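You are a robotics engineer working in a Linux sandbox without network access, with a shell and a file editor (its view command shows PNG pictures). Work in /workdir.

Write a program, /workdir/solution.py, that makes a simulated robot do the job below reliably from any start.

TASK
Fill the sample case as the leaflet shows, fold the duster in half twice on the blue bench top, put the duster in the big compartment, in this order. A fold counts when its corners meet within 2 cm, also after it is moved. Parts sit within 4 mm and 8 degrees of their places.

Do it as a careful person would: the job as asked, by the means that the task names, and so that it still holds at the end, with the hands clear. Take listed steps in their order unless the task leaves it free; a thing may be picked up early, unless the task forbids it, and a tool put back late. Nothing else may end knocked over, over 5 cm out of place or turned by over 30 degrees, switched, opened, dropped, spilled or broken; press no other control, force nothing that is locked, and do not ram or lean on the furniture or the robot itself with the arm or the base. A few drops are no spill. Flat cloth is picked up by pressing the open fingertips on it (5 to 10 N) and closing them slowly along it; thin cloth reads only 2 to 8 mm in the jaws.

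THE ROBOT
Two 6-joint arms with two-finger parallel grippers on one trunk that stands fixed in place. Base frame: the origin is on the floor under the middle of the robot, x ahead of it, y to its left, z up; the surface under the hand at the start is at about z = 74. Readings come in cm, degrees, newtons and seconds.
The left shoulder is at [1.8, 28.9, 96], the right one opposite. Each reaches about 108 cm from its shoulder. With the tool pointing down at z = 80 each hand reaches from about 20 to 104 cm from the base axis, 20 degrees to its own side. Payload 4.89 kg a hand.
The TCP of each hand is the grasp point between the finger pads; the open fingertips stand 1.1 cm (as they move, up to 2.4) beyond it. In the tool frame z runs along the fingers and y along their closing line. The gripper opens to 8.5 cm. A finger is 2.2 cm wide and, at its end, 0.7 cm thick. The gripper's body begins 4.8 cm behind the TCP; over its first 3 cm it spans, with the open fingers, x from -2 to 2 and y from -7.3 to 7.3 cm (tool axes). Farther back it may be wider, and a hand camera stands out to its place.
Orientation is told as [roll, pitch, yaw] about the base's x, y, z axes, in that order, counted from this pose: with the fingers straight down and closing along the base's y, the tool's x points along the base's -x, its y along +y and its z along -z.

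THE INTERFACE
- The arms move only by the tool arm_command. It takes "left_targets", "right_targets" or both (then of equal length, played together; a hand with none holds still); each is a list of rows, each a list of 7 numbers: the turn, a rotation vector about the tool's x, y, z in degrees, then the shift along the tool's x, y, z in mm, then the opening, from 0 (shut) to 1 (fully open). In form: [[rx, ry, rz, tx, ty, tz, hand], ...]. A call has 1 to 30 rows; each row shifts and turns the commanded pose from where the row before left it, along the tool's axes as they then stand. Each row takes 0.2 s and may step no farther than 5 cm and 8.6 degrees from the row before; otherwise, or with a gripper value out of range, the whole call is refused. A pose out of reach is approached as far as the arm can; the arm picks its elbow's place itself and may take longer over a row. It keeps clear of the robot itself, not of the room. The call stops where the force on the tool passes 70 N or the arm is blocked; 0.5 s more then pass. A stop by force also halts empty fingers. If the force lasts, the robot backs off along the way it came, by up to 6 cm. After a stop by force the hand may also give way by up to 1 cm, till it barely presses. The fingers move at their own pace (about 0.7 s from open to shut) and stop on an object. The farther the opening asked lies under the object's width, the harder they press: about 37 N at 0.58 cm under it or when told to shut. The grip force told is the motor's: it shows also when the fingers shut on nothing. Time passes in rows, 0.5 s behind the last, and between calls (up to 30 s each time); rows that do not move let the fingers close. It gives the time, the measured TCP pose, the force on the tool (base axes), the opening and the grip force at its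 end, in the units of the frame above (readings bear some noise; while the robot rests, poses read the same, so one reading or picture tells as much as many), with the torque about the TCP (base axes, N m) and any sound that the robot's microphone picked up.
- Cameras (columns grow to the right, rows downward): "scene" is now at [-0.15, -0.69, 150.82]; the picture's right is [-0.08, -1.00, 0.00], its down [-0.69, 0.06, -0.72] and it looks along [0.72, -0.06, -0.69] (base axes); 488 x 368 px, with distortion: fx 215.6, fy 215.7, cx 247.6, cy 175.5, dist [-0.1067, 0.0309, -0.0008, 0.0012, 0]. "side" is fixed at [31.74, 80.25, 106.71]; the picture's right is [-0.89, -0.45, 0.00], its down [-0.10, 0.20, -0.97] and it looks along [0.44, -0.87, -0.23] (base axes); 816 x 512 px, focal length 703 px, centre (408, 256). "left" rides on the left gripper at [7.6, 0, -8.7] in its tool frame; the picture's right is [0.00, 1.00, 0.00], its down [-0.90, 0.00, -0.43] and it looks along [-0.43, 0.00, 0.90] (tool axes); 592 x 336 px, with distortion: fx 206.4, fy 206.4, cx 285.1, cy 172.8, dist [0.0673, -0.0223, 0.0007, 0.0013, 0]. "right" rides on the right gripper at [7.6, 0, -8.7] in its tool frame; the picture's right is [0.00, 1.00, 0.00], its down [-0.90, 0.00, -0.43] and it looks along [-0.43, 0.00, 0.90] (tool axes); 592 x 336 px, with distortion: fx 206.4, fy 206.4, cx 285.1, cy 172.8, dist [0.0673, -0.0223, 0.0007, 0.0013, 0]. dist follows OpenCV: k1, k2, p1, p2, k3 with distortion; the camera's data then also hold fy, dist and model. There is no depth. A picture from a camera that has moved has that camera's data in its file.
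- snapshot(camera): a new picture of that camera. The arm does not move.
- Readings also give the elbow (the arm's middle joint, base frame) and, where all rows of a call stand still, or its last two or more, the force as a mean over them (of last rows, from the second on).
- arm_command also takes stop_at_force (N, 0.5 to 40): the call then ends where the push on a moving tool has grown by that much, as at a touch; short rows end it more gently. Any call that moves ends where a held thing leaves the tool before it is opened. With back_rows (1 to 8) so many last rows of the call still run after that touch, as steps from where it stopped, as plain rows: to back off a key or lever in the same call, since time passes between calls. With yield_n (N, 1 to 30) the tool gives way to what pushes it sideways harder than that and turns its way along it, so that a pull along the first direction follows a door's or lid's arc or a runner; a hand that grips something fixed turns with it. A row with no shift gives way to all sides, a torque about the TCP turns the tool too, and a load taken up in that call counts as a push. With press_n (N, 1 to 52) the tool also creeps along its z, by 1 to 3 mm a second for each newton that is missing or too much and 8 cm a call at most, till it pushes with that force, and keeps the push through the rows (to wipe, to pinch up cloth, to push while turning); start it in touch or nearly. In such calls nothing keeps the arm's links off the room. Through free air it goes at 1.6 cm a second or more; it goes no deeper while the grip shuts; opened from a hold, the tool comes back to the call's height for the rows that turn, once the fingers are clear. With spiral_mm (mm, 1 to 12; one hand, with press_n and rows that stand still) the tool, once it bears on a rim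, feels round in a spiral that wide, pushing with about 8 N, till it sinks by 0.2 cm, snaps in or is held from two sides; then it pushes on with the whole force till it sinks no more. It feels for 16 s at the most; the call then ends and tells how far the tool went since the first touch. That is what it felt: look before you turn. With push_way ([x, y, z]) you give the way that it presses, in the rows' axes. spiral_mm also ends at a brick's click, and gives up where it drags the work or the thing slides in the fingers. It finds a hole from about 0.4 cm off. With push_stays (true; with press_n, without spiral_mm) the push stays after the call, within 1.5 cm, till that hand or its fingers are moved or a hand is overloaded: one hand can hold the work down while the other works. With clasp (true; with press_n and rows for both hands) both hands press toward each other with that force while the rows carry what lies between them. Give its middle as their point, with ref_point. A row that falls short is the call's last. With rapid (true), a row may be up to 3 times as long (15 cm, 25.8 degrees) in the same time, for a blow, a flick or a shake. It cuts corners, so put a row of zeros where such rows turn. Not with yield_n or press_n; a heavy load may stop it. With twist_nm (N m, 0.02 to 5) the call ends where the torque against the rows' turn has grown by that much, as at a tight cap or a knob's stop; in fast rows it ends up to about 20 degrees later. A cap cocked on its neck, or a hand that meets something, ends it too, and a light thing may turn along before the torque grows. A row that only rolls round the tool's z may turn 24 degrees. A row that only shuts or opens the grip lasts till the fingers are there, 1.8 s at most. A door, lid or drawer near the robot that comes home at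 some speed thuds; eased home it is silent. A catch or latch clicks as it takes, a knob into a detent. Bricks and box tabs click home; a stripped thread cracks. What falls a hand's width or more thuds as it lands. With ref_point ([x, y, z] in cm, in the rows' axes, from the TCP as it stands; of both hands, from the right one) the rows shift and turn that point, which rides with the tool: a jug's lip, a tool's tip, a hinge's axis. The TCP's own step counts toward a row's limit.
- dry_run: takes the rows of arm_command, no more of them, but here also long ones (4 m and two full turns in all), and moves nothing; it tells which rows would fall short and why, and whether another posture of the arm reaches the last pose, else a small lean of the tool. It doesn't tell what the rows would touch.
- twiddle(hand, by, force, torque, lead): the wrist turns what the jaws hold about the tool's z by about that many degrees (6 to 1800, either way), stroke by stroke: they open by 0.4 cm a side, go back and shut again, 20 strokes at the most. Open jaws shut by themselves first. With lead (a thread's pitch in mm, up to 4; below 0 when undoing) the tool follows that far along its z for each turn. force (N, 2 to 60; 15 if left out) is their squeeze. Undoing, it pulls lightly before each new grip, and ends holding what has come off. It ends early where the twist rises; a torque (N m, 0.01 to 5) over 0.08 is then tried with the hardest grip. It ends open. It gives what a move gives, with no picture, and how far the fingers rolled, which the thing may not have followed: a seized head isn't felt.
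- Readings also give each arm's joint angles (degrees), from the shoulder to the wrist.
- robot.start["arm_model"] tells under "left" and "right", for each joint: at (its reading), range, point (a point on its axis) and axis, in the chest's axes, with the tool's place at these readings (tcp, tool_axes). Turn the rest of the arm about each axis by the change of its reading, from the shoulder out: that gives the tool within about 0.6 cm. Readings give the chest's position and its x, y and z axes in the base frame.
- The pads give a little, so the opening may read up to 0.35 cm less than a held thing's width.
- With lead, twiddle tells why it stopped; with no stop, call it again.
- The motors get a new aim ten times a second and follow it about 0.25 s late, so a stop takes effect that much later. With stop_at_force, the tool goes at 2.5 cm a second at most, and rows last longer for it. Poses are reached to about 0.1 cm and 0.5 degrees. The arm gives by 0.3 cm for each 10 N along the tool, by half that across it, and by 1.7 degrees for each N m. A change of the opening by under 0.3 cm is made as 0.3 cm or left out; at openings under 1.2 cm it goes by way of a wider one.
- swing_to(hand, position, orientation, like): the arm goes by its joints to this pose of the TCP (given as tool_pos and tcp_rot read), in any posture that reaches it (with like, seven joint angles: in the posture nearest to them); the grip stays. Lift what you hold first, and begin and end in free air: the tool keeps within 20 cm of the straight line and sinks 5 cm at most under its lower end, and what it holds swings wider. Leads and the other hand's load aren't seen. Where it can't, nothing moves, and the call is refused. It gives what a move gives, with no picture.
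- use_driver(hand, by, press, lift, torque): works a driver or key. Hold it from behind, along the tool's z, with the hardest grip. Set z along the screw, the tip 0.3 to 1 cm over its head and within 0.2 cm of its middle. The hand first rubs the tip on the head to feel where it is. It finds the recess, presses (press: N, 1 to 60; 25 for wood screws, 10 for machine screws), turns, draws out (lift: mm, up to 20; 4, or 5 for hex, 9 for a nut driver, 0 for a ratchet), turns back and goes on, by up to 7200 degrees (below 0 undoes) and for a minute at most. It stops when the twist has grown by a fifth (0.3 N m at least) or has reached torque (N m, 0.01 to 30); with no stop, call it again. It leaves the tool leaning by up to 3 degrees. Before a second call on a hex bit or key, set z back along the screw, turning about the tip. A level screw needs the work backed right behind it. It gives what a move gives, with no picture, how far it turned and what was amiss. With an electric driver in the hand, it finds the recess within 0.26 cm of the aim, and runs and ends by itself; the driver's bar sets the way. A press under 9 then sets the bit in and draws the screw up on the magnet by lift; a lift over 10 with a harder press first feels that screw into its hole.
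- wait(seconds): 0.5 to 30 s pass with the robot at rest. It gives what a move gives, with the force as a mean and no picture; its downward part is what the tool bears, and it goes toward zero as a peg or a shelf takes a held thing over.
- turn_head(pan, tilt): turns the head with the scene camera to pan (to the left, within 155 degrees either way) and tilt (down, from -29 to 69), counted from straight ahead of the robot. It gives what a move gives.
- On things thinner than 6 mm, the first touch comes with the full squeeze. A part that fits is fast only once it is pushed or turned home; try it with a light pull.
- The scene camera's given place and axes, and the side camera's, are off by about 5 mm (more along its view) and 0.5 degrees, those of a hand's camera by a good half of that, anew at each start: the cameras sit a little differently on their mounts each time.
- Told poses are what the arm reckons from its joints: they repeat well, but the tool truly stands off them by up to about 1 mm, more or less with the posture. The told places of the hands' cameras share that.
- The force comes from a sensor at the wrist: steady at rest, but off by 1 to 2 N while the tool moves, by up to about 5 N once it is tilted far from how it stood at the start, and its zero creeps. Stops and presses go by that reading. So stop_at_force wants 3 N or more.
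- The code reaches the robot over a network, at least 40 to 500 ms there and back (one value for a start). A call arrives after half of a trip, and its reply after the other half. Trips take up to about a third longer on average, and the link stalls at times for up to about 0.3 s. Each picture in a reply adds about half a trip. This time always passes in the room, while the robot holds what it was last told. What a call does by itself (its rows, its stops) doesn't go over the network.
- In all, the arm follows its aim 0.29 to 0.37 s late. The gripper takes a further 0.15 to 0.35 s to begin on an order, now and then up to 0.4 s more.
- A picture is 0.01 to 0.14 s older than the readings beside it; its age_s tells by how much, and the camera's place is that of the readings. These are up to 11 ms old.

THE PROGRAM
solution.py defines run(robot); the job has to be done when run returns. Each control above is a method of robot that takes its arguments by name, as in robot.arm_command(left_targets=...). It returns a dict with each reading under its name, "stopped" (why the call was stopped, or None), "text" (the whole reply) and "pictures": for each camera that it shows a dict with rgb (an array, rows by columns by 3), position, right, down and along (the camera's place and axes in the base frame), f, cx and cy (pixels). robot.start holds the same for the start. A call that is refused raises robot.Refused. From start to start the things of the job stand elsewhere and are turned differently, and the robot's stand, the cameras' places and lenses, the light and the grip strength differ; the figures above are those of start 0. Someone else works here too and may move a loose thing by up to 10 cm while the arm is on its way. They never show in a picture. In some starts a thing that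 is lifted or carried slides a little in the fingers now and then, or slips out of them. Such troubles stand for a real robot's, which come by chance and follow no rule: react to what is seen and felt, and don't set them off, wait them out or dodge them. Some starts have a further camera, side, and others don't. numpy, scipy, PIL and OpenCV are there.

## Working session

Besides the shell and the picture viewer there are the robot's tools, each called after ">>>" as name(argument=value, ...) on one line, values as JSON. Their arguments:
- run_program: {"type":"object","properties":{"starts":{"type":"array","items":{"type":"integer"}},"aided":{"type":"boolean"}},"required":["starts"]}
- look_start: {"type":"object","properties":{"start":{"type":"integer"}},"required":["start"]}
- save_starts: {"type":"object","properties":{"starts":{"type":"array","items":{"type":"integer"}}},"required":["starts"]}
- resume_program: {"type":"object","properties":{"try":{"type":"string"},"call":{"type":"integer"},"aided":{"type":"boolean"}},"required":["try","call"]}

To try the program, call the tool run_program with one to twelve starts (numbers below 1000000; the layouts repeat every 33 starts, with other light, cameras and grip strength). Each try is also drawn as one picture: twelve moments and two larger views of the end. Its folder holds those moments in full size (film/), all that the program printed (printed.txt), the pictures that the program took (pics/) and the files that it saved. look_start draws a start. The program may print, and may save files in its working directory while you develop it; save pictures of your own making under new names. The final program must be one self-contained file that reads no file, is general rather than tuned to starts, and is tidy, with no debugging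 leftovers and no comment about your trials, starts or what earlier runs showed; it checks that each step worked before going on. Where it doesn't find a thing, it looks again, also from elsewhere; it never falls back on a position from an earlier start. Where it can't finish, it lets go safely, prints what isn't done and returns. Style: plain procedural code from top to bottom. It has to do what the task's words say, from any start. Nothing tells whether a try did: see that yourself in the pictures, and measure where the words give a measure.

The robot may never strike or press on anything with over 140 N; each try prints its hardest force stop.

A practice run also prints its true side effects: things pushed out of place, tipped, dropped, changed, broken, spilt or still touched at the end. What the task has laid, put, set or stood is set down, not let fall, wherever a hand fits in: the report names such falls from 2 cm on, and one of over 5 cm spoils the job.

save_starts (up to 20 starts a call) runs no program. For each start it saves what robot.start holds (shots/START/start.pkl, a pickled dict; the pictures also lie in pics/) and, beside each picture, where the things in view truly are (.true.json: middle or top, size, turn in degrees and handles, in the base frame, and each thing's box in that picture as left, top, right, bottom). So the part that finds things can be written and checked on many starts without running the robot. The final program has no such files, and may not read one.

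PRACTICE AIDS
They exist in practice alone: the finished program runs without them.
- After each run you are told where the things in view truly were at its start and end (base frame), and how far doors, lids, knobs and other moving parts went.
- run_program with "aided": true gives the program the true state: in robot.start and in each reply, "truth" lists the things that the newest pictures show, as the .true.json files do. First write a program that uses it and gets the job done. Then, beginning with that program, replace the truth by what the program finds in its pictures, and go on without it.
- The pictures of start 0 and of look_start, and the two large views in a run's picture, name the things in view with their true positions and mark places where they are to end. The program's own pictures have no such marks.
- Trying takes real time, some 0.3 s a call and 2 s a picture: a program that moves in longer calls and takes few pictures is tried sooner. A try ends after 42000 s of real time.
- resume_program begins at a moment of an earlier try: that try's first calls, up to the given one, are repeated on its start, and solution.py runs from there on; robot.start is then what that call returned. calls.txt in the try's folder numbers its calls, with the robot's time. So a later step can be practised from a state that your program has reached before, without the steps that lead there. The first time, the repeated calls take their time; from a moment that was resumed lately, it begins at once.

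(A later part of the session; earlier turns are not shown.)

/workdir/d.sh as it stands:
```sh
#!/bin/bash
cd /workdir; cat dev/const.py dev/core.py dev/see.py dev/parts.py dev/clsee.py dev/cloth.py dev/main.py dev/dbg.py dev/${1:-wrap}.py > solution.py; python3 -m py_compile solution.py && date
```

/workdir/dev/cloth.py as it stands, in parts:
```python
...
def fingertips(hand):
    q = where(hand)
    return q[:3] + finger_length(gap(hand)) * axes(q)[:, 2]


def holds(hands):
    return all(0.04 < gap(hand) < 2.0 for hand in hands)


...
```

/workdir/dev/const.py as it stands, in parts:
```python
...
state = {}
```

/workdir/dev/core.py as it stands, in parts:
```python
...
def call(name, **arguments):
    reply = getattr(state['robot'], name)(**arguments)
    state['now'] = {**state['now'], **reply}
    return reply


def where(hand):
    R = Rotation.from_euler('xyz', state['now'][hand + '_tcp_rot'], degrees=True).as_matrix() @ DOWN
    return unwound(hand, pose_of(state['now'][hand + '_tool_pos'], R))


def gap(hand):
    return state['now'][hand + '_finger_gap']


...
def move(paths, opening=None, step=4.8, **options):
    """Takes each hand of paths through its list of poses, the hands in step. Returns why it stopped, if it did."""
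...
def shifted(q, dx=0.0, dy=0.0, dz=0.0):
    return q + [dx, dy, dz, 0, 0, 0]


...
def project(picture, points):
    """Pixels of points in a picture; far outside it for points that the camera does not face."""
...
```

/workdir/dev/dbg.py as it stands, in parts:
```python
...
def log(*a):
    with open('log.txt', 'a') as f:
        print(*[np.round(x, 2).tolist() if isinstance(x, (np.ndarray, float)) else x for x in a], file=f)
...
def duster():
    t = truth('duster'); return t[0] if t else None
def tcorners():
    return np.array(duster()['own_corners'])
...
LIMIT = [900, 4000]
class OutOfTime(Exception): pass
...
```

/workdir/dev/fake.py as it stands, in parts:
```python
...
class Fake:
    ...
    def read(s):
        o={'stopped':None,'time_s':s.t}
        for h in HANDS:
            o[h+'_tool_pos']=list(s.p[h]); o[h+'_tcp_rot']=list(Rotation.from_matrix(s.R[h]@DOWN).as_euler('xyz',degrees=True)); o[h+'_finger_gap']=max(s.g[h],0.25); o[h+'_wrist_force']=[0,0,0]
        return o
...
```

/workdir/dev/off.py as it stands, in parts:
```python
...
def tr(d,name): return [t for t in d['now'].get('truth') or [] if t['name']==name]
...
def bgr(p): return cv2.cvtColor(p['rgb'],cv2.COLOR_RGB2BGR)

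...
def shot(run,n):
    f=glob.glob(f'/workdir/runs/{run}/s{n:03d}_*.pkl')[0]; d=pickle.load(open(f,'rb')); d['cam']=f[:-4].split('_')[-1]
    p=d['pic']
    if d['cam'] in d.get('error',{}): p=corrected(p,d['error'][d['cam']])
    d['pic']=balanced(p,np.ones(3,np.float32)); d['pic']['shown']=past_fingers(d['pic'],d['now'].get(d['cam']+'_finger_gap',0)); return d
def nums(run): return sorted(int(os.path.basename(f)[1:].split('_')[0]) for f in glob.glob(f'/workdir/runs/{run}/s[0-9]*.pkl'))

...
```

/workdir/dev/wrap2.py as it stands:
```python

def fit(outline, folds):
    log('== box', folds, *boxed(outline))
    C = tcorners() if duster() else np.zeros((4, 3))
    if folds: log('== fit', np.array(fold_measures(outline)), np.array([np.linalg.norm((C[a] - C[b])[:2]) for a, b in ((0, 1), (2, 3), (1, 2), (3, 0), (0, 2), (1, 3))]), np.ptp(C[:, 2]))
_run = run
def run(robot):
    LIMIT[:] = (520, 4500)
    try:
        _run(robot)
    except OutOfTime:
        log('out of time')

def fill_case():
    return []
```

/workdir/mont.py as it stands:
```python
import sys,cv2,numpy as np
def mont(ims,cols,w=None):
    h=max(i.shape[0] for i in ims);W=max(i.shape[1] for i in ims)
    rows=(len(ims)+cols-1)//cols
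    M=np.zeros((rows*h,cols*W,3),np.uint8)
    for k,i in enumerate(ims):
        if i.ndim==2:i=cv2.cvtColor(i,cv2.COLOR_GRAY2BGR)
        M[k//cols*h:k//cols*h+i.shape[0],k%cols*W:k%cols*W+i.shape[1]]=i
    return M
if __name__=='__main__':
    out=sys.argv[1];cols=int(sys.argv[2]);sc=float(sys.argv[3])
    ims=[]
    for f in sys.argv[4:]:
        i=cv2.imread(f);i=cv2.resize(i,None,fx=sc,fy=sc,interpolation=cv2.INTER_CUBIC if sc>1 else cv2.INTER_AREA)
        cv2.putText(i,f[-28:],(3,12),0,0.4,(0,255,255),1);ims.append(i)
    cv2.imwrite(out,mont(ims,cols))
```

```bash
cd /workdir && python3 tl.py 021_start156 021_start159 021_start136 021_start132 021_start153 021_start160| cut -c1-220; cat dev/off.py | head -40; cat dev/t27.py
```

```text
021_start156 L295 L297 [right -13.42 front 63.05 ] L302 
  A0/0 box[19.7,14.01]0.74 p#306(0.24) e8.1 e5.6 e2.5 e0.6 d3.9 t#320(0.19) e2.0 e1.4 e1.1 e0.5 R333 d3.9 t#337(0.19) e0.2 R344 spread 0 True 618.9 L348 
  A0/0 box[29.77,29.38]0.77 L350 edge[64.34,-30.2,-1.51]29.04 slid L356 edge[61.05,-32.76,4.01]28.07 slid L362 edge[60.51,-32.47,1.96]27.59 t#365(0.19,0.19) below fold 1 True 684.3 L380 
  A0/1 box[30.61,15.97]0.95 fit [30.61, 15.63, 15.4] [29.4, 28.91, 2.38, 2.28, 30.11, 28.35] 0.2 p#384(0.41) side e7.4 e2.5 e-0.3 d2.5 t#396(0.31) e-15.6 e-5.9 spread 0 False 749.9 R408 L412 
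  A0/0 box[29.54,11.86]0.8 p#416(0.19) side e4.5 e2.0 e-0.1 d3.4 t#428(0.19) e-7.0 e2.2 e1.1 e-0.0 R443 d5.0 t#447(0.31) e-7.8 e2.2 e0.1 R460 spread 0 True 868.3 L464 
  A0/0 box[34.99,15.98]0.56 p#468(0.29) side e9.7 e-1.1 e2.9 e-0.5 d2.9 t#484(0.31) e-10.1 e0.9 e-0.4 R497 d2.9 t#501(0.36) STOP 11 (left hand): the held thing left the tool ! spread 0 False 956.0 R508 L511 
  A0/0 box[20.14,13.06]0.7 p#515(0.29) e5.4 e0.7 d3.8 t#525(0.24) e-8.2 e2.6 e0.1 R538 d-10.3 spread 0 False 1031.9 R544 L547 
  A0/0 box[22.14,17.28]0.62 p#551(0.31) e3.0 e-0.3 d3.2 t#561(0.29) e-10.8 e-1.2 spread 0 False 1101.1 R573 L577 
  A0/0 box[22.05,14.08]0.72 p#581(0.29) e10.7 e2.4 e1.2 e0.1 d3.1 t#595(0.19) e3.3 e0.5 R604 d4.3 t#608(0.19) e-1.6 e2.8 e0.2 R621 spread 0 True 1212.8 L625 
  A0/0 box[26.34,24.74]0.54 p#629(0.29) side e8.7 e3.2 e1.4 e1.2 e0.2 d-2.8 spread 0 False 1249.2 R646 L649 
  A0/0 box[17.06,15.55]0.64 p#653(0.53) e3.2 e1.4 e-0.4 d2.8 t#665(0.29)
021_start159 L265 L267 [right -4.76 front 63.0 ] L272 
  A0/0 box[19.33,10.83]0.73 p#276(0.35) side e0.8 d3.9 t#284(0.24) e-5.1 e3.0 e0.0 R297 d4.1 t#301(0.32) e-4.1 e1.8 e0.5 R314 spread 0 True 513.8 L318 
  A0/0 box[26.8,23.28]0.53 p#322(0.29) e3.2 e2.2 e0.4 d3.9 t#334(0.32) e-0.6 R341 d2.9 t#345(0.32) e-5.9 e1.9 e0.2 R358 spread 0 True 593.1 L362 
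  A0/0 box[30.92,22.04]0.51 p#366(0.48) side e4.6 e2.9 e0.5 d3.2 t#378(0.32) e-13.6 e-4.3 spread 0 False 650.9 R390 L394 
  A0/0 box[23.04,19.33]0.65 p#398(0.48) e3.6 e2.4 e0.2 d1.4 spread 0 False 690.9 R411 L414 
  A0/0 box[19.15,11.88]0.76 p#418(0.35) e-4.4 e1.8 e0.2 d3.1 t#432(0.32) e-6.6 e2.6 e0.6 R445 d4.6 t#449(0.24) e-0.6 R456 spread 0 True 789.1 L460 
  A0/0 box[28.04,25.85]0.93 p#464(0.24) side e9.6 e3.3 e0.3 d3.7 t#476(0.29) e1.6 e0.6 R485 d3.9 t#489(0.24) e1.8 e-0.2 R498 spread 0 True 868.3 L502 
  A0/0 box[29.87,26.47]0.93 p#506(0.24) side e10.4 e2.8 e2.0 e0.5 d3.9 t#520(0.19) e2.0 e1.5 e1.4 e1.2 e0.8 R535 d4.0 t#539(0.19) e3.8 e-1.4 e3.8 e-1.4 e3.8 e-1.3 e3.1 e-0.4 R566 spread 0 True 983.6 L570 
  A0/0 box[29.66,25.46]0.96 L572 edge[63.89,-24.78,0.51]28.45 slid L578 edge[61.06,-24.1,-1.35]27.83 t#581(0.19,0.19) below fold 1 True 1038.3 L594 
  A0/1 box[29.77,14.76]0.98 fit [29.77, 14.41, 14.66] [29.21, 28.9, 0.28, 0.51, 29.4, 28.7] 0.9 L596 edge[74.32,-9.3,-90.0]14.4 slid L602 edge[64.96,-22.67,-3.16]14.93 slid L608 edge[59.89,-16.65,-2.49]14.83 t#611(0.29,0
  A0/2 box[15.22,15.13]0.97 fit [15.13, 15.01, 15.15] [0.32, 0.81, 0.41, 0.42, 0.54, 0.4] 0.9 L631 edge[66.23,-17.15,1.41]15.29 slid L637 edge[59.68,-16.86,0.0]15.24 t#640(0.51,0.45) stow 3 True 1172.5 L649 
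  A0/2 box[15.91,15.09]0.95 fit [15.91, 14.83, 15.08] [1.24, 0.9, 0.63, 1.5, 0.61, 0.36] 0.5 stowed True p#653(1.04) side e10.8 e5.2 e2.0 e0.5 d3.8 t#667(0.19) e2.1 e1.6 e-0.7 R678 d3.4 t#682(0.19)
021_start136 L232 L234 [left 18.1 front 58.0 ] L239 
  A0/0 box[19.58,13.95]0.82 p#243(0.68) side e-2.0 e3.6 e0.9 e-1.4 e2.5 e0.6 d3.7 t#265(0.28) e-8.4 e2.8 e-0.0 R278 d2.5 t#282(0.28) e0.8 R289 spread 0 True 425.5 L293 
  A0/0 box[29.7,27.61]0.82 p#297(0.28) side e7.6 e4.2 e2.8 e2.2 e1.0 e-0.3 d3.0 t#315(0.2) e-11.1 e-1.5 spread 0 False 484.4 R327 L331 
  A0/0 box[34.54,11.57]0.64 p#335(0.4) e1.8 e1.5 e0.9 e1.0 e0.1 d3.5 t#351(0.2) e-14.1 e-4.7 spread 0 False 548.6 R363 L367 
  A0/0 box[23.83,13.25]0.69 p#371(0.48) e4.6 e2.4 e2.0 e0.9 e-0.0 d3.4 t#387(0.28) e-9.4 e-0.0 R398 d4.0 t#402(0.4) STOP 5 (right hand): the held thing left the tool ! spread 0 False 631.4 R410 L413 
  A0/0 box[20.86,11.81]0.72 p#417(0.44) e8.4 e2.6 e2.1 e0.7 d4.0 t#431(0.2) e-3.6 e2.7 e0.9 e-1.1 e2.6 e0.1 R452 d3.7 t#456(0.2) e1.4 e-0.2 R465 spread 0 True 728.8 L469 
  A0/0 box[28.37,27.65]0.79 L471 edge[60.32,36.93,5.67]27.78 slid L477 edge[56.77,37.04,1.9]27.75 t#480(0.2,0.16) below fold 1 True 781.6 L494 
  A0/1 box[29.81,14.94]0.95 fit [29.81, 14.49, 14.7] [0.67, 0.9, 28.65, 27.42, 28.32, 27.75] 1.3 L496 edge[68.05,23.43,86.18]15.73 slid L502 edge[59.87,36.79,2.68]14.8 slid L508 edge[54.74,29.97,3.51]14.87 t#511(0.28,0.2
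  A0/2 box[15.0,15.0]0.98 fit [15.0, 15.0, 14.88] [0.64, 0.54, 0.41, 0.36, 0.32, 0.63] 0.9 L531 edge[61.84,29.84,0.0]15.0 slid L537 edge[55.36,30.11,0.0]15.0 t#540(0.56,0.44) stow 3 True 914.5 L549 
  A0/2 box[15.87,15.44]0.97 fit [15.87, 15.32, 15.39] [0.64, 0.41, 0.2, 0.63, 0.54, 0.61] 1.0 stowed True p#553(0.48) side e6.4 e1.5 e0.2 d3.4 t#565(0.32) e-11.4 e-2.7 spread 0 False 968.2 R577 L581 
  A0/0 box[24.2,13.9]0.75 p#585(0.28) side e-0.2 d0.8 spread 0 False 1005.8 R594 L597 
  A0/0 box[17.88,14.16]0.74 p#601(0.36) e2.4 e2.4 e0.9 e0.1 d2.1 t#615(1.0) e-16.1 e-6.4 spread 0 False 1063.6 R627
021_start132 STOP 5 (right hand): the held thing left the tool L238 L240 [left 20.47 front 58.0 ] L245 
  A0/0 box[17.68,15.76]0.67 p#249(0.2) e3.2 e1.8 e0.8 d3.9 t#261(0.24) e-5.9 e0.7 R272 d2.8 t#276(0.24) STOP 8 (right hand): the held thing left the tool ! spread 0 False 468.0 R283 L286 
  A0/0 box[15.05,13.83]0.78 p#290(0.36) e0.2 d3.7 t#298(0.16) e-9.5 e-0.3 R309 d2.9 t#313(0.28) STOP 10 (left hand): the held thing left the tool ! spread 0 False 562.9 R320 L323 
  A0/0 box[17.38,17.19]0.77 p#327(0.84) side e7.9 e2.7 e2.2 e1.6 e0.1 d3.4 t#343(0.16) e-3.0 e0.9 e1.0 e0.7 R358 d4.6 t#362(0.24) e-2.0 e2.7 e-0.3 R375 spread 0 True 683.4 L379 
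  A0/0 box[31.79,23.51]0.61 p#383(0.24) side e9.7 e4.8 e1.3 e-0.0 d3.4 t#397(0.16) e2.5 e1.3 e0.8 R408 d2.9 t#412(0.24) e1.5 e-0.3 R421 spread 0 True 776.2 L425 
  A0/0 box[29.6,26.72]0.97 L427 edge[58.46,41.33,3.7]28.79 slid L433 edge[55.21,39.29,0.4]27.8 t#436(0.24,0.16) below fold 1 True 832.5 L451 
  A0/1 box[29.91,14.89]0.97 fit [29.91, 14.53, 14.89] [29.2, 28.7, 0.42, 0.2, 28.9, 29.0] 0.3 L453 edge[68.59,54.27,-89.46]15.24 slid L459 edge[60.11,39.77,-2.26]14.62 slid L465 edge[54.72,32.4,3.15]14.71 t#468(0.28,0.24
  A0/2 box[15.37,15.16]0.95 fit [15.37, 15.16, 14.9] [0.41, 0.41, 0.54, 0.22, 0.63, 0.32] 0.5 L489 edge[60.79,31.0,6.59]15.47 slid L495 edge[54.64,32.66,0.0]15.36 t#498(0.44,0.44) stow 3 True 984.5 L507 
  A0/2 box[15.96,15.36]0.96 fit [15.96, 15.12, 15.34] [0.22, 0.51, 0.51, 0.22, 0.73, 0.0] 0.6 stowed True p#511(0.88) side e9.8 e3.4 e3.2 e0.1 d3.4 t#525(0.2) e0.2 R532 d3.5 t#536(0.16) e3.3 e-0.7 R545 spread 0 True 1074
  A0/0 box[29.68,29.52]0.96 L551 edge[59.25,38.39,-1.57]28.82 slid L557 edge[55.51,39.19,1.27]28.14 t#560(0.24,0.2) below fold 1 True 1133.2
021_start153 STOP 4 (left hand): the held thing left the tool STOP 5 (right hand): the held thing left the tool L294 L296 [right -8.72 front 58.0 ] L301 
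  A0/0 box[20.21,15.35]0.79 p#305(0.2) e8.2 e2.7 e2.5 e0.9 e-0.3 d3.2 t#321(0.29) e-2.1 e1.6 e1.4 e-0.0 R336 d3.3 t#340(0.2) e-4.2 e3.0 e-0.2 R353 spread 0 True 659.1 L357 
  A0/0 box[27.79,22.64]0.76 p#361(0.33) side e7.0 e0.9 e0.2 d3.5 t#373(0.24) e-2.1 e2.7 e-0.4 R386 d3.8 t#390(0.2) e3.3 e-0.3 R399 spread 0 True 757.2 L403 
  A0/0 box[29.61,29.34]0.93 L405 edge[60.14,-24.72,-8.0]28.79 slid L411 edge[55.86,-27.46,1.32]28.33 t#414(0.2,0.2) below fold 1 True 815.1 L429 
  A0/1 box[29.69,14.82]0.97 fit [29.69, 14.56, 14.57] [29.21, 29.11, 0.14, 0.2, 29.31, 29.01] 0.3 L431 edge[67.91,-42.42,89.3]14.45 slid L437 edge[59.96,-28.28,1.79]14.61 slid L443 edge[54.79,-20.22,-4.98]14.74 t#446(0.2
  A0/2 box[15.25,15.03]0.96 fit [15.03, 15.25, 14.57] [0.73, 0.67, 0.32, 0.32, 0.78, 0.5] 0.8 L467 edge[61.19,-21.0,-1.77]15.04 slid L473 edge[54.99,-20.56,-1.53]15.13 t#476(0.48,0.44) stow 3 True 962.3 L485 
  A0/2 box[16.13,15.36]0.96 fit [16.13, 15.19, 15.22] [0.41, 0.51, 0.32, 0.41, 0.5, 0.2] 1.1 stowed True p#489(0.29) side e4.8 e1.9 e1.6 e1.2 e-0.0 d3.1 t#505(0.29) e-7.7 e1.6 e1.3 e-0.0 R520 d3.1 t#524(0.24) e-14.6 e3.0
  A0/0 box[30.47,12.51]0.71 p#546(0.2) side e4.0 e0.6 d3.9 t#556(0.48)
021_start160 STOP 1 (right hand): the held thing left the tool L283 L285 [right -5.04 front 57.95 ] L290 
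  A0/0 box[19.56,12.53]0.71 p#294(0.32) e5.8 e4.3 e2.5 e0.6 d4.0 t#308(0.23) e-8.2 e1.0 e0.8 R321 d2.3 t#325(0.23) e-2.8 e2.4 e-0.2 R338 spread 0 True 623.9 L342 
  A0/0 box[29.05,24.1]0.5 p#346(0.23) side e8.6 e2.3 e1.4 e0.4 d3.5 t#360(0.21) e3.3 e2.5 e1.9 e0.9 R373 d4.3 t#377(0.28) e3.4 e0.1 R386 spread 0 True 716.6 L390 
  A0/0 box[29.83,29.08]0.97 L392 edge[58.69,-25.46,3.16]28.57 slid L398 edge[55.84,-24.17,-1.89]27.74 t#401(0.21,0.21) below fold 1 True 776.9 L415 
  A0/1 box[30.07,14.93]0.96 fit [30.07, 14.71, 14.6] [0.67, 0.6, 28.81, 29.42, 29.4, 28.83] 0.2 L417 edge[67.91,-10.02,-87.77]15.44 slid L423 edge[59.78,-22.95,-7.77]16.76 slid L429 edge[54.41,-17.26,-2.06]15.96 t#432(1.
  A0/2 box[15.62,14.91]0.95 fit [15.62, 14.67, 14.9] [0.89, 1.49, 1.7, 0.67, 0.89, 0.22] 0.3 L453 edge[60.93,-17.13,2.86]15.37 slid L459 edge[54.76,-17.02,0.0]15.36 t#462(1.24,0.48) stow 3 True 932.9 L471 
  A0/2 box[16.25,15.11]0.93 fit [16.25, 13.96, 15.11] [0.4, 1.56, 1.25, 0.81, 1.12, 0.41] 0.4 stowed True p#475(1.15) side e5.9 e3.0 e1.2 e0.1 d3.3 t#489(0.32) e5.5 e1.8 e1.8 e0.6 R502 d4.0 t#506(0.21) e-1.3 e2.5 e-0.0 R
  A0/0 box[27.89,25.91]0.61 p#527(0.23) side e8.4 e3.3 e0.4 d3.5 t#539(1.03) e-0.8
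import pickle,glob,os,sys,time
sys.path.insert(0,'/workdir')
from mont import mont
exec(open('/workdir/dev/const.py').read()); exec(open('/workdir/dev/core.py').read()); exec(open('/workdir/dev/see.py').read()); exec(open('/workdir/dev/parts.py').read())
exec(open('/workdir/dev/clsee.py').read())
def log(*a): pass
np.set_printoptions(precision=2,suppress=True,linewidth=200)
DEBUG=0
def shots(run,n=999):
    out=[]; G={}
    for f in sorted(glob.glob(f'/workdir/runs/{run}/s[0-9]*.pkl'),key=lambda f:int(os.path.basename(f)[1:].split('_')[0])):
        d=pickle.load(open(f,'rb')); d['cam']=f[:-4].split('_')[-1]; d['file']=os.path.basename(f); out.append(d)
        if len(out)<=n: d['pic']=balanced(d['pic'],G.get(d['cam'],np.ones(3,np.float32))); G[d['cam']]=d['pic']['gain']; d['pic']['shown']=past_fingers(d['pic'],d['now'].get(d['cam']+'_finger_gap',0))
    return out
def tr(d,name): return [t for t in d['now'].get('truth') or [] if t['name']==name]
def tcase(d):
    t=[t for t in tr(d,'sample case') if t['centre'][0]>60]; return np.array(t[0]['centre'][:2]+[t[0]['yaw']],float) if t else None
def bgr(p): return cv2.cvtColor(p['rgb'],cv2.COLOR_RGB2BGR)

def tparts(d):
    out={}
    st=tr(d,'neon sample')
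    if len(st)==8: out.update(zip(STICKS,st))
    for n in PARTS[8:]:
        if tr(d,n): out[n]=tr(d,n)[0]
    return out
def shot(run,n):
    f=glob.glob(f'/workdir/runs/{run}/s{n:03d}_*.pkl')[0]; d=pickle.load(open(f,'rb')); d['cam']=f[:-4].split('_')[-1]
    p=d['pic']
    if d['cam'] in d.get('error',{}): p=corrected(p,d['error'][d['cam']])
    d['pic']=balanced(p,np.ones(3,np.float32)); d['pic']['shown']=past_fingers(d['pic'],d['now'].get(d['cam']+'_finger_gap',0)); return d
def nums(run): return sorted(int(os.path.basename(f)[1:].split('_')[0]) for f in glob.glob(f'/workdir/runs/{run}/s[0-9]*.pkl'))

def draw_cloth(d,size=48,cell=0.16,label='',centre=None,z=74.2):
    t=(tr(d,'duster') or [None])[0]; state.setdefault('front',56); ol=cloth_outline(d['pic'])
    c=centre if centre is not None else (ol.max(0)+ol.min(0))/2 if ol is not None else np.array(t['centre'][:2])
    o=c-size/2; im=plan_view(d['pic'],bgr(d['pic']),o,(size+.001,size+.001),cell,z); P=lambda p:tuple(int(v) for v in ((np.array(p[:2])-o)[::-1]/cell))
    if ol is not None:
        for k in cloth_corners(ol):
            col=(0,120,0) if squareness(k)>0.4 else (90,90,90)
exec(open('/workdir/dev/off.py').read())
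ims=[]
for r,n in [a.split(':') for a in sys.argv[1:]]:
    n=max(k for k in nums(r) if k<=int(n)); n=str(n); d=shot(r if '_' in r else '017_start'+r,int(n)); t=tr(d,'duster')[0]; c=np.array(t['centre'][:2]); size=34 if t['lies_open']>0.35 else 22; cell=size/440
    o=c-size/2; im=plan_view(d['pic'],bgr(d['pic']),o,(size+.001,size+.001),cell,74.6)
    for k,p in enumerate(t['own_corners']):
        q=unproject(d['pic'],project(d['pic'],np.array(p)),74.6)[0]
        cv2.circle(im,tuple(int(v) for v in ((q-o)[::-1]/cell)),2,(0,0,255),-1)
    cv2.putText(im,r+':'+n,(3,14),0,0.5,(255,255,255),1); ims.append(im[:440,:440])
while len(ims)%4: ims.append(ims[0]*0)
cv2.imwrite('tmp/a.png',np.vstack([np.hstack(ims[k:k+4]) for k in range(0,len(ims),4)]))
```

```bash
cd /workdir && cat > dev/t38.py <<'EOF'
import re,glob,ast,numpy as np
rows=[]
for f in sorted(glob.glob('runs/019_*/log.txt')+glob.glob('runs/02[01]_*/log.txt')):
    L=open(f).read().split('\n'); cur=None
    for i,l in enumerate(L):
        w=l.split()
        if not w: continue
        if w[0]=='pinched': cur=dict(run=f.split('/')[1],n=w[1],gap=float(re.findall(r'gap ([\d.]+)',l)[0]),side=L[i+1].split()[-1],e=[[],[],[]],heads=[[],[],[]],g=[],stage=0,half=0,d=[])
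        if cur is None: continue
        if w[0]=='head' and w[1][0]=='#': cur['heads'][cur['stage']].append(w[1][1:])
        if w[0]=='excess': cur['e'][cur['stage']].append(float(w[-1]))
        if w[0]=='half': cur['half']=float(w[1])
        if w[0]=='taken': cur['g'].append(float(re.findall(r'gap ([\d.]+)',l)[0])); cur['stage']+=1
        if l.startswith('== spread'):
            nxt=[x.split()[0] for x in L[i+1:i+14] if x.split() and x.split()[0] in('pinched','edge')]
            cur['ok']=nxt[0]=='edge' if nxt else None; cur['ran']=w[3]
            if cur['ok'] is not None: rows.append(cur)
            cur=None
rows.sort(key=lambda r:r['e'][1][0] if r['e'][1] else -99)
for r in rows: print(r['run'][1:3],r['run'][9:].ljust(4),r['n'],r['gap'],r['side'][0],'e1 %5.1f'%(r['e'][0] or [0])[0],'half %4.1f'%r['half'],'e2 %5.1f'%(r['e'][1] or [np.nan])[0],'e3 %5.1f'%(r['e'][2] or [np.nan])[0],r['g'],(r['heads'][1] or [''])[0],r['ran'][0],'OK' if r['ok'] else '-')
print(len(rows),sum(r['ok'] for r in rows))
EOF
python3 dev/t38.py
```

```text
19 82   #137 0.24 T e1   8.6 half  0.0 e2   nan e3   nan []  F -
19 84   #121 0.28 T e1   8.7 half  0.0 e2   nan e3   nan []  F -
21 136  #585 0.28 T e1  -0.2 half  0.0 e2   nan e3   nan []  F -
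21 144  #256 0.0 T e1   0.0 half  0.0 e2   nan e3   nan []  F -
21 156  #629 0.29 T e1   8.7 half  0.0 e2   nan e3   nan []  F -
21 159  #398 0.48 F e1   3.6 half  0.0 e2   nan e3   nan []  F -
21 164  #428 0.0 T e1   0.0 half  0.0 e2   nan e3   nan []  F -
21 156  #384 0.41 T e1   7.4 half 11.6 e2 -15.6 e3   nan [0.31] 400 F -
20 122  #269 0.36 F e1  -1.9 half  7.0 e2 -15.4 e3   nan [0.32] 287 F -
21 136  #335 0.4 F e1   1.8 half  9.0 e2 -14.1 e3   nan [0.2] 355 F -
21 159  #366 0.48 T e1   4.6 half  9.8 e2 -13.6 e3   nan [0.32] 382 F -
20 113  #411 0.68 F e1   1.7 half  8.2 e2 -11.7 e3   nan [0.21] 425 F -
21 136  #553 0.48 T e1   6.4 half 10.4 e2 -11.4 e3   nan [0.32] 569 F -
21 136  #297 0.28 T e1   7.6 half 14.5 e2 -11.1 e3   nan [0.2] 319 F -
19 74   #71 0.29 F e1  10.2 half 13.1 e2 -11.0 e3   nan [0.35] 87 F -
21 156  #551 0.31 F e1   3.0 half  8.0 e2 -10.8 e3   nan [0.29] 565 F -
20 102  #335 0.35 F e1   3.5 half 10.7 e2 -10.6 e3   nan [0.19] 355 F -
21 156  #468 0.29 T e1   9.7 half 11.9 e2 -10.1 e3   nan [0.31, 0.36] 488 F -
20 102  #286 0.41 F e1  -8.3 half  7.0 e2  -9.8 e3 -17.2 [0.24, 0.51] 302 F -
20 102  #371 0.49 F e1   6.8 half 11.7 e2  -9.7 e3   nan [0.32, 0.49] 389 F -
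21 132  #290 0.36 F e1   0.2 half  7.1 e2  -9.5 e3   nan [0.16, 0.28] 302 F -
21 136  #371 0.48 F e1   4.6 half 10.8 e2  -9.4 e3   nan [0.28, 0.4] 391 F -
20 125  #302 0.44 F e1  -8.2 half  7.0 e2  -9.0 e3   nan [0.2, 0.0] 320 F -
20 101  #261 0.31 T e1   1.1 half  7.5 e2  -8.6 e3  -0.1 [0.16, 0.27] 275 T -
21 136  #243 0.68 T e1  -2.0 half  7.3 e2  -8.4 e3   0.8 [0.28, 0.28] 269 T -
21 160  #294 0.32 F e1   5.8 half 12.1 e2  -8.2 e3  -2.8 [0.23, 0.23] 312 T -
21 144  #388 0.29 T e1  -4.5 half  7.0 e2  -8.2 e3   nan [0.32, 0.48] 408 F -
21 156  #515 0.29 F e1   5.4 half  9.3 e2  -8.2 e3   nan [0.24] 529 F -
21 144  #266 0.35 F e1  -0.8 half  7.0 e2  -8.1 e3   1.2 [0.19, 0.29] 278 T OK
21 153  #489 0.29 T e1   4.8 half 10.6 e2  -7.7 e3 -14.6 [0.29, 0.24] 509 F -
19 74   #31 0.41 F e1   0.6 half  7.1 e2  -7.7 e3   nan [0.23, 0.2] 43 F -
21 156  #416 0.19 T e1   4.5 half  9.4 e2  -7.0 e3  -7.8 [0.19, 0.31] 432 T -
21 159  #418 0.35 F e1  -4.4 half  7.0 e2  -6.6 e3  -0.6 [0.32, 0.24] 436 T -
20 122  #303 0.28 F e1  -0.2 half  7.2 e2  -6.2 e3   nan [0.32, 0.16] 315 F -
21 163  #230 0.65 F e1   2.6 half  8.1 e2  -6.2 e3   3.4 [0.19, 0.16] 244 T OK
21 132  #249 0.2 F e1   3.2 half  9.2 e2  -5.9 e3   nan [0.24, 0.24] 265 F -
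20 102  #463 0.24 F e1   0.1 half  7.2 e2  -5.6 e3   0.1 [0.81, 0.27] 475 T OK
21 159  #276 0.35 T e1   0.8 half  7.0 e2  -5.1 e3  -4.1 [0.24, 0.32] 288 T -
19 75   #31 0.35 F e1  -6.2 half  7.0 e2  -4.8 e3  -1.5 [0.24, 0.32] 51 T -
21 137  #419 0.41 T e1   3.1 half 10.0 e2  -4.8 e3   nan [0.19, 0.43] 439 F -
19 70   #31 0.4 F e1   2.4 half  7.9 e2  -4.2 e3   3.1 [0.2, 0.15] 45 T OK
19 84   #31 0.6 F e1   1.6 half  7.5 e2  -4.0 e3   1.4 [0.2, 0.28] 45 T -
20 118  #290 0.49 F e1  -0.1 half  7.0 e2  -3.8 e3   3.4 [0.23, 0.26] 302 T OK
19 75   #87 0.27 T e1   9.2 half 14.2 e2  -3.7 e3   2.7 [0.19, 0.89] 107 T -
21 136  #417 0.44 F e1   8.4 half 13.1 e2  -3.6 e3   1.4 [0.2, 0.2] 435 T OK
19 83   #31 0.28 F e1   9.9 half 14.5 e2  -3.6 e3   3.1 [0.16, 0.16] 53 T OK
20 121  #233 0.27 F e1   2.3 half  7.5 e2  -3.3 e3  -2.9 [0.35, 0.27] 247 T -
20 102  #414 1.05 F e1  10.2 half 14.5 e2  -3.2 e3   nan [0.24, 0.27] 436 F -
21 132  #327 0.84 T e1   7.9 half 13.3 e2  -3.0 e3  -2.0 [0.16, 0.24] 347 T -
19 84   #75 0.36 T e1   8.8 half 11.6 e2  -2.3 e3   0.9 [0.28, 0.2] 89 T -
21 153  #305 0.2 F e1   8.2 half 13.4 e2  -2.1 e3  -4.2 [0.29, 0.2] 325 T -
21 153  #361 0.33 T e1   7.0 half 10.9 e2  -2.1 e3   3.3 [0.24, 0.2] 377 T OK
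19 68   #31 0.23 T e1   1.9 half  7.5 e2  -1.9 e3   1.1 [0.16, 0.21] 45 T -
20 121  #279 0.27 T e1   7.3 half 12.3 e2  -1.8 e3  -0.0 [0.2, 0.2] 303 T -
19 66   #31 0.32 F e1   1.5 half  8.0 e2  -1.1 e3   2.5 [0.2, 0.23] 47 T OK
20 101  #301 0.23 T e1  10.8 half 13.9 e2  -0.8 e3   nan [0.2, 0.2] 317 F -
21 159  #322 0.29 F e1   3.2 half  8.8 e2  -0.6 e3  -5.9 [0.32, 0.32] 338 T -
19 82   #159 0.24 F e1   1.4 half  7.7 e2  -0.5 e3   2.5 [0.24, 0.16] 173 T OK
21 161  #282 0.29 F e1   1.3 half  7.3 e2  -0.5 e3   2.1 [0.19, 0.29] 296 T OK
19 74   #103 0.35 T e1   2.8 half 10.3 e2   0.1 e3   0.6 [0.2, 0.23] 121 T OK
21 132  #511 0.88 T e1   9.8 half 14.5 e2   0.2 e3   3.3 [0.2, 0.16] 529 T OK
19 76   #31 0.48 F e1  -1.1 half  7.0 e2   0.4 e3   2.8 [0.19, 0.99] 49 T OK
19 72   #31 0.24 F e1   6.0 half 10.9 e2   0.6 e3   2.1 [0.24, 0.2] 49 T OK
21 163  #360 0.19 T e1   9.9 half 14.5 e2   1.0 e3   1.7 [0.27, 0.16] 378 T OK
20 125  #344 0.36 F e1  11.8 half 14.5 e2   1.1 e3   1.4 [0.24, 0.24] 360 T OK
20 105  #244 0.28 F e1   8.6 half 14.5 e2   1.2 e3   2.2 [0.2, 0.2] 260 T OK
20 114  #272 0.25 F e1   6.5 half 11.7 e2   1.2 e3   3.1 [0.25, 0.21] 290 T OK
20 121  #466 0.39 T e1  10.3 half 14.3 e2   1.2 e3   3.2 [0.27, 0.35] 484 T OK
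19 86   #29 0.28 F e1  10.9 half 13.4 e2   1.3 e3   0.9 [0.25, 0.2] 45 T OK
20 101  #339 0.43 T e1   7.3 half 11.0 e2   1.3 e3   2.4 [0.94, 0.31] 353 T OK
21 140  #240 0.23 F e1   1.3 half  7.9 e2   1.5 e3   3.3 [0.2, 0.23] 254 T OK
21 159  #464 0.24 T e1   9.6 half 13.6 e2   1.6 e3   1.8 [0.29, 0.24] 480 T -
20 112  #243 0.17 F e1  10.1 half 13.7 e2   1.6 e3   1.3 [0.17, 0.21] 261 T OK
19 73   #31 0.29 F e1   2.8 half  7.9 e2   1.7 e3   3.0 [0.22, 0.22] 45 T OK
19 82   #73 0.24 T e1   8.6 half 13.5 e2   1.7 e3   3.4 [0.16, 0.16] 93 T OK
20 100  #295 0.18 F e1   7.0 half 14.2 e2   1.8 e3   2.2 [0.22, 0.18] 315 T OK
19 68   #75 0.23 T e1  10.7 half 13.6 e2   1.8 e3   0.9 [0.21, 0.21] 91 T OK
21 164  #438 0.2 T e1  11.1 half 14.5 e2   1.8 e3   3.3 [0.2, 0.2] 460 T -
20 113  #441 0.25 F e1  12.9 half 14.5 e2   1.9 e3   3.1 [0.21, 0.15] 457 T OK
21 161  #400 0.26 T e1   6.8 half 10.6 e2   1.9 e3   3.2 [0.19, 0.19] 416 T OK
20 110  #272 0.32 F e1   2.6 half  9.3 e2   1.9 e3   3.7 [0.19, 0.19] 288 T OK
21 159  #506 0.24 T e1  10.4 half 14.5 e2   2.0 e3   3.8 [0.19, 0.19] 524 T OK
20 122  #342 0.2 T e1  10.6 half 14.5 e2   2.0 e3   2.7 [0.2, 0.16] 362 T OK
21 156  #306 0.24 F e1   8.1 half 13.6 e2   2.0 e3   0.2 [0.19, 0.19] 324 T OK
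21 137  #276 0.24 F e1   8.0 half 12.4 e2   2.2 e3   3.4 [0.19, 0.19] 294 T OK
21 140  #367 0.2 T e1   5.0 half  9.6 e2   2.2 e3   2.4 [0.2, 0.2] 383 T OK
19 75   #137 0.27 T e1  10.8 half 14.5 e2   2.3 e3   3.2 [0.32, 0.16] 157 T OK
20 121  #343 0.51 T e1   6.6 half 12.9 e2   2.3 e3   3.1 [0.23, 0.2] 361 T OK
19 82   #29 0.24 T e1   7.4 half 12.7 e2   2.3 e3   0.0 [0.24, 0.2] 47 T -
21 164  #252 0.97 F e1   9.6 half 13.8 e2   2.4 e3   2.7 [0.2, 0.15] 268 T -
21 164  #298 0.28 T e1   9.3 half 14.5 e2   2.4 e3   3.5 [0.15, 0.15] 318 T OK
21 132  #383 0.24 T e1   9.7 half 14.5 e2   2.5 e3   1.5 [0.16, 0.24] 401 T OK
19 84   #145 0.52 F e1   8.1 half 12.4 e2   2.6 e3   1.8 [0.2, 0.84] 161 T OK
21 160  #346 0.23 T e1   8.6 half 13.4 e2   3.3 e3   3.4 [0.21, 0.28] 364 T OK
21 156  #581 0.29 F e1  10.7 half 14.3 e2   3.3 e3  -1.6 [0.19, 0.19] 599 T -
20 121  #420 0.23 T e1   9.6 half 14.5 e2   3.5 e3   2.0 [0.2, 0.23] 438 T -
20 102  #550 0.27 T e1   8.4 half 13.6 e2   4.9 e3   3.1 [0.24, 0.19] 568 T OK
21 160  #475 1.15 T e1   5.9 half 11.3 e2   5.5 e3  -1.3 [0.32, 0.21] 493 T -
98 43
```

```bash
cd /workdir && cat > dev/t39.py <<'EOF'
exec(open('/workdir/dev/off.py').read())
ims=[]
for r,n in [a.split(':') for a in sys.argv[1:]]:
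    n=max(k for k in nums(r) if k<=int(n)); d=shot(r,n); t=tr(d,'duster')[0]
    c=project(d['pic'],np.array(t['centre'])); im=cv2.getRectSubPix(bgr(d['pic']),(100,90),tuple(map(float,c))); im=cv2.resize(im,None,fx=4,fy=4,interpolation=cv2.INTER_CUBIC)
    for k,p in enumerate(t['own_corners']):
        q=(project(d['pic'],np.array(p))-c+(50,45))*4; cv2.putText(im,str(k),tuple(int(v) for v in q),0,0.5,(0,0,255),2)
    cv2.putText(im,r+':%d'%n,(3,14),0,0.5,(255,255,255),1); ims.append(im)
cv2.imwrite('tmp/a.png',mont(ims,4))
EOF
python3 dev/t39.py 021_start156:400 020_start122:287 021_start136:355 021_start159:382 020_start113:425 021_start136:569 021_start136:319 021_start156:565 020_start102:355 021_start156:488 021_start132:302 021_start136:391; grep -A28 "^pinched #297" runs/021_start136/log.txt | grep -v "^head" | cut -c1-300
```

```text
pinched #297 t 445.3 real 2538 l [66.5, 46.8, 81.2, 0.1, 0.0, -0.1] F [-0.4, 1.2, -0.4] gap 0.28  ([[59.5, 50.5, 76.4], [60.4, 30.6, 74.1], [85.9, 21.8, 74.1], [85.2, 51.0, 74.1]], 0.73, 80.0)
   side True
brought #299 t 450.3 real 2583 l [52.1, 32.0, 116.4, 89.9, -0.2, 0.2] F [0.2, 0.7, 0.0] gap 0.28  ([[52.7, 23.7, 111.8], [53.6, 29.3, 86.9], [57.7, 36.2, 81.3], [49.6, 28.5, 97.9]], 0.14, 115.2)
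   most 33
brought #300 t 454.7 real 2621 l [70.1, 32.2, 82.5, 89.9, 0.0, 0.1] F [-0.9, 0.7, -0.7] gap 0.28  ([[67.8, 23.5, 79.9], [55.7, 27.8, 61.5], [59.0, 34.3, 54.9], [56.1, 29.5, 72.1]], 0.25, 81.3)
   excess 12 7.64
brought #302 t 456.2 real 2638 l [78.1, 32.1, 82.4, 89.9, -0.2, -0.3] F [-0.2, 1.3, 0.0] gap 0.28  ([[75.7, 23.5, 80.2], [54.5, 28.8, 70.1], [56.7, 35.2, 63.1], [62.5, 29.7, 75.2]], 0.38, 81.2)
   excess 20.11 4.16
brought #304 t 457.3 real 2649 l [81.6, 32.2, 82.4, 90.3, 0.2, 0.0] F [-0.7, 0.5, 0.0] gap 0.28  ([[79.2, 23.6, 79.9], [56.1, 28.3, 74.7], [55.0, 35.4, 67.1], [66.3, 29.6, 75.3]], 0.42, 81.2)
   excess 23.53 2.84
brought #306 t 458.5 real 2663 l [83.7, 32.1, 82.4, 89.8, -0.2, 0.0] F [-0.4, 0.9, -0.7] gap 0.28  ([[81.2, 23.5, 79.8], [58.6, 28.3, 75.1], [55.4, 35.2, 69.6], [68.7, 29.7, 75.3]], 0.44, 81.2)
   excess 25.66 2.24
brought #308 t 459.5 real 2676 l [85.3, 32.1, 82.4, 90.1, 0.2, 0.0] F [-0.4, 1.1, -0.4] gap 0.28  ([[83.0, 23.5, 79.8], [60.3, 28.2, 75.2], [54.8, 35.2, 71.8], [70.4, 29.7, 75.3]], 0.45, 81.2)
   excess 27.34 1.04
brought #310 t 460.6 real 2689 l [86.3, 32.1, 82.4, 90.1, 0.1, 0.0] F [-0.8, 0.7, -0.9] gap 0.28  ([[84.0, 23.5, 79.8], [61.3, 28.2, 75.2], [55.0, 35.2, 73.6], [71.4, 29.7, 75.3]], 0.45, 81.2)
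   excess 28.34 -0.28
   tail [54.53, 35.51] angle 81 inward -12 [7.8, 15.2] depth 2.97
scooped #314 t 468.2 real 2783 r [57.7, 34.2, 77.8, 106.6, 54.3, 33.3] F [1.9, 1.7, -0.9] gap 6.56  ([[83.9, 23.6, 79.8], [61.3, 28.2, 75.2], [55.3, 35.1, 75.5], [71.5, 29.7, 75.3]], 0.45, 81.2)
taken #315 t 471.5 real 2820 r [55.5, 34.0, 75.6, 106.4, 54.6, 33.5] F [3.8, 1.8, 5.7] gap 0.2  ([[83.9, 23.6, 79.7], [61.3, 28.2, 75.2], [55.3, 35.2, 75.8], [71.5, 29.7, 75.3]], 0.45, 81.2)
   half 14.5
brought #317 t 475.5 real 2875 l [52.0, 52.5, 107.2, 90.1, 0.4, -24.8] F [0.0, 0.5, 0.3] gap 0.28 r [51.8, 21.1, 106.8, 90.1, 0.2, 40.0] F [2.2, 1.1, -0.9] gap 0.2  ([[48.7, 46.1, 103.7], [55.3, 26.6, 97.7], [51.8, 22.2, 107.4], [55.8, 37.8, 100.5]], 0.25, 107.4)
   most 33
```

View /workdir/tmp/a.png

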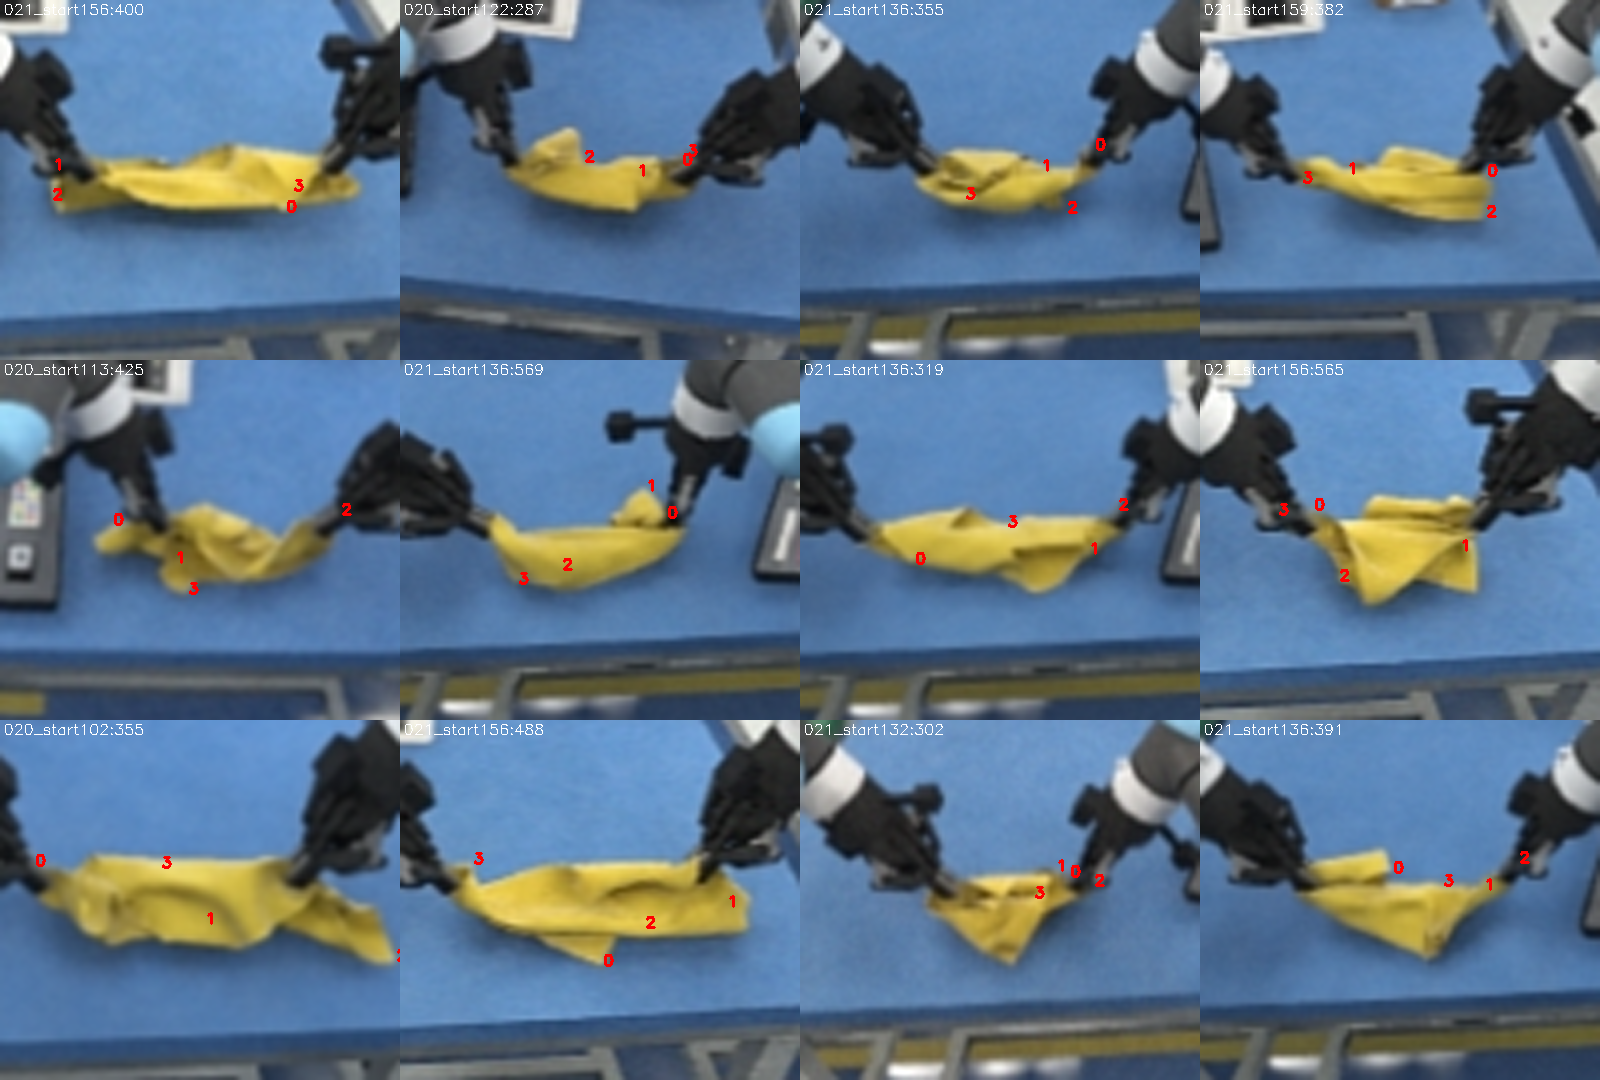

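```bash
cd /workdir && cat dev/wrap2.py > dev/wrap4.py && cat >> dev/wrap4.py <<'EOF'

_hang = hang
def depth_log(tag, grips):
    C = tcorners() if duster() else np.zeros((4, 3))
    log('== ' + tag, len(grips), np.sort(np.mean([fingertips(h)[2] for h in grips]) - C[:, 2]).round(0), state['now']['time_s'], [gap(h) for h in grips])
def hang(grips, y, length):
    if not _hang(grips, y, length):
        return False
    key = (tuple(sorted(grips.items())), state.get('count', 0))
    if state.get('shaken') == key:
        return True
    state['shaken'] = key
    call('wait', seconds=0.5)
    depth_log('before', grips)
    for amplitude in (4.7, 9.0):
        stopped = move({hand: [shifted(where(hand), amplitude * k) for k in (-1, 0, 1, 0) * 3] for hand in grips}, step=amplitude + 0.05, **({'rapid': True} if amplitude > 5 else {}))
        depth_log('just%d' % amplitude, grips)
        call('wait', seconds=1.0)
        depth_log('after%d' % amplitude, grips)
        if stopped: return False
    return holds(grips)
def fold(folds):
    raise OutOfTime()
def run(robot):
    LIMIT[:] = (230, 2500)
    try:
        _run(robot)
    except OutOfTime:
        log('out of time')
EOF
./d.sh wrap4
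```

```text
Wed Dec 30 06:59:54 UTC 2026
```

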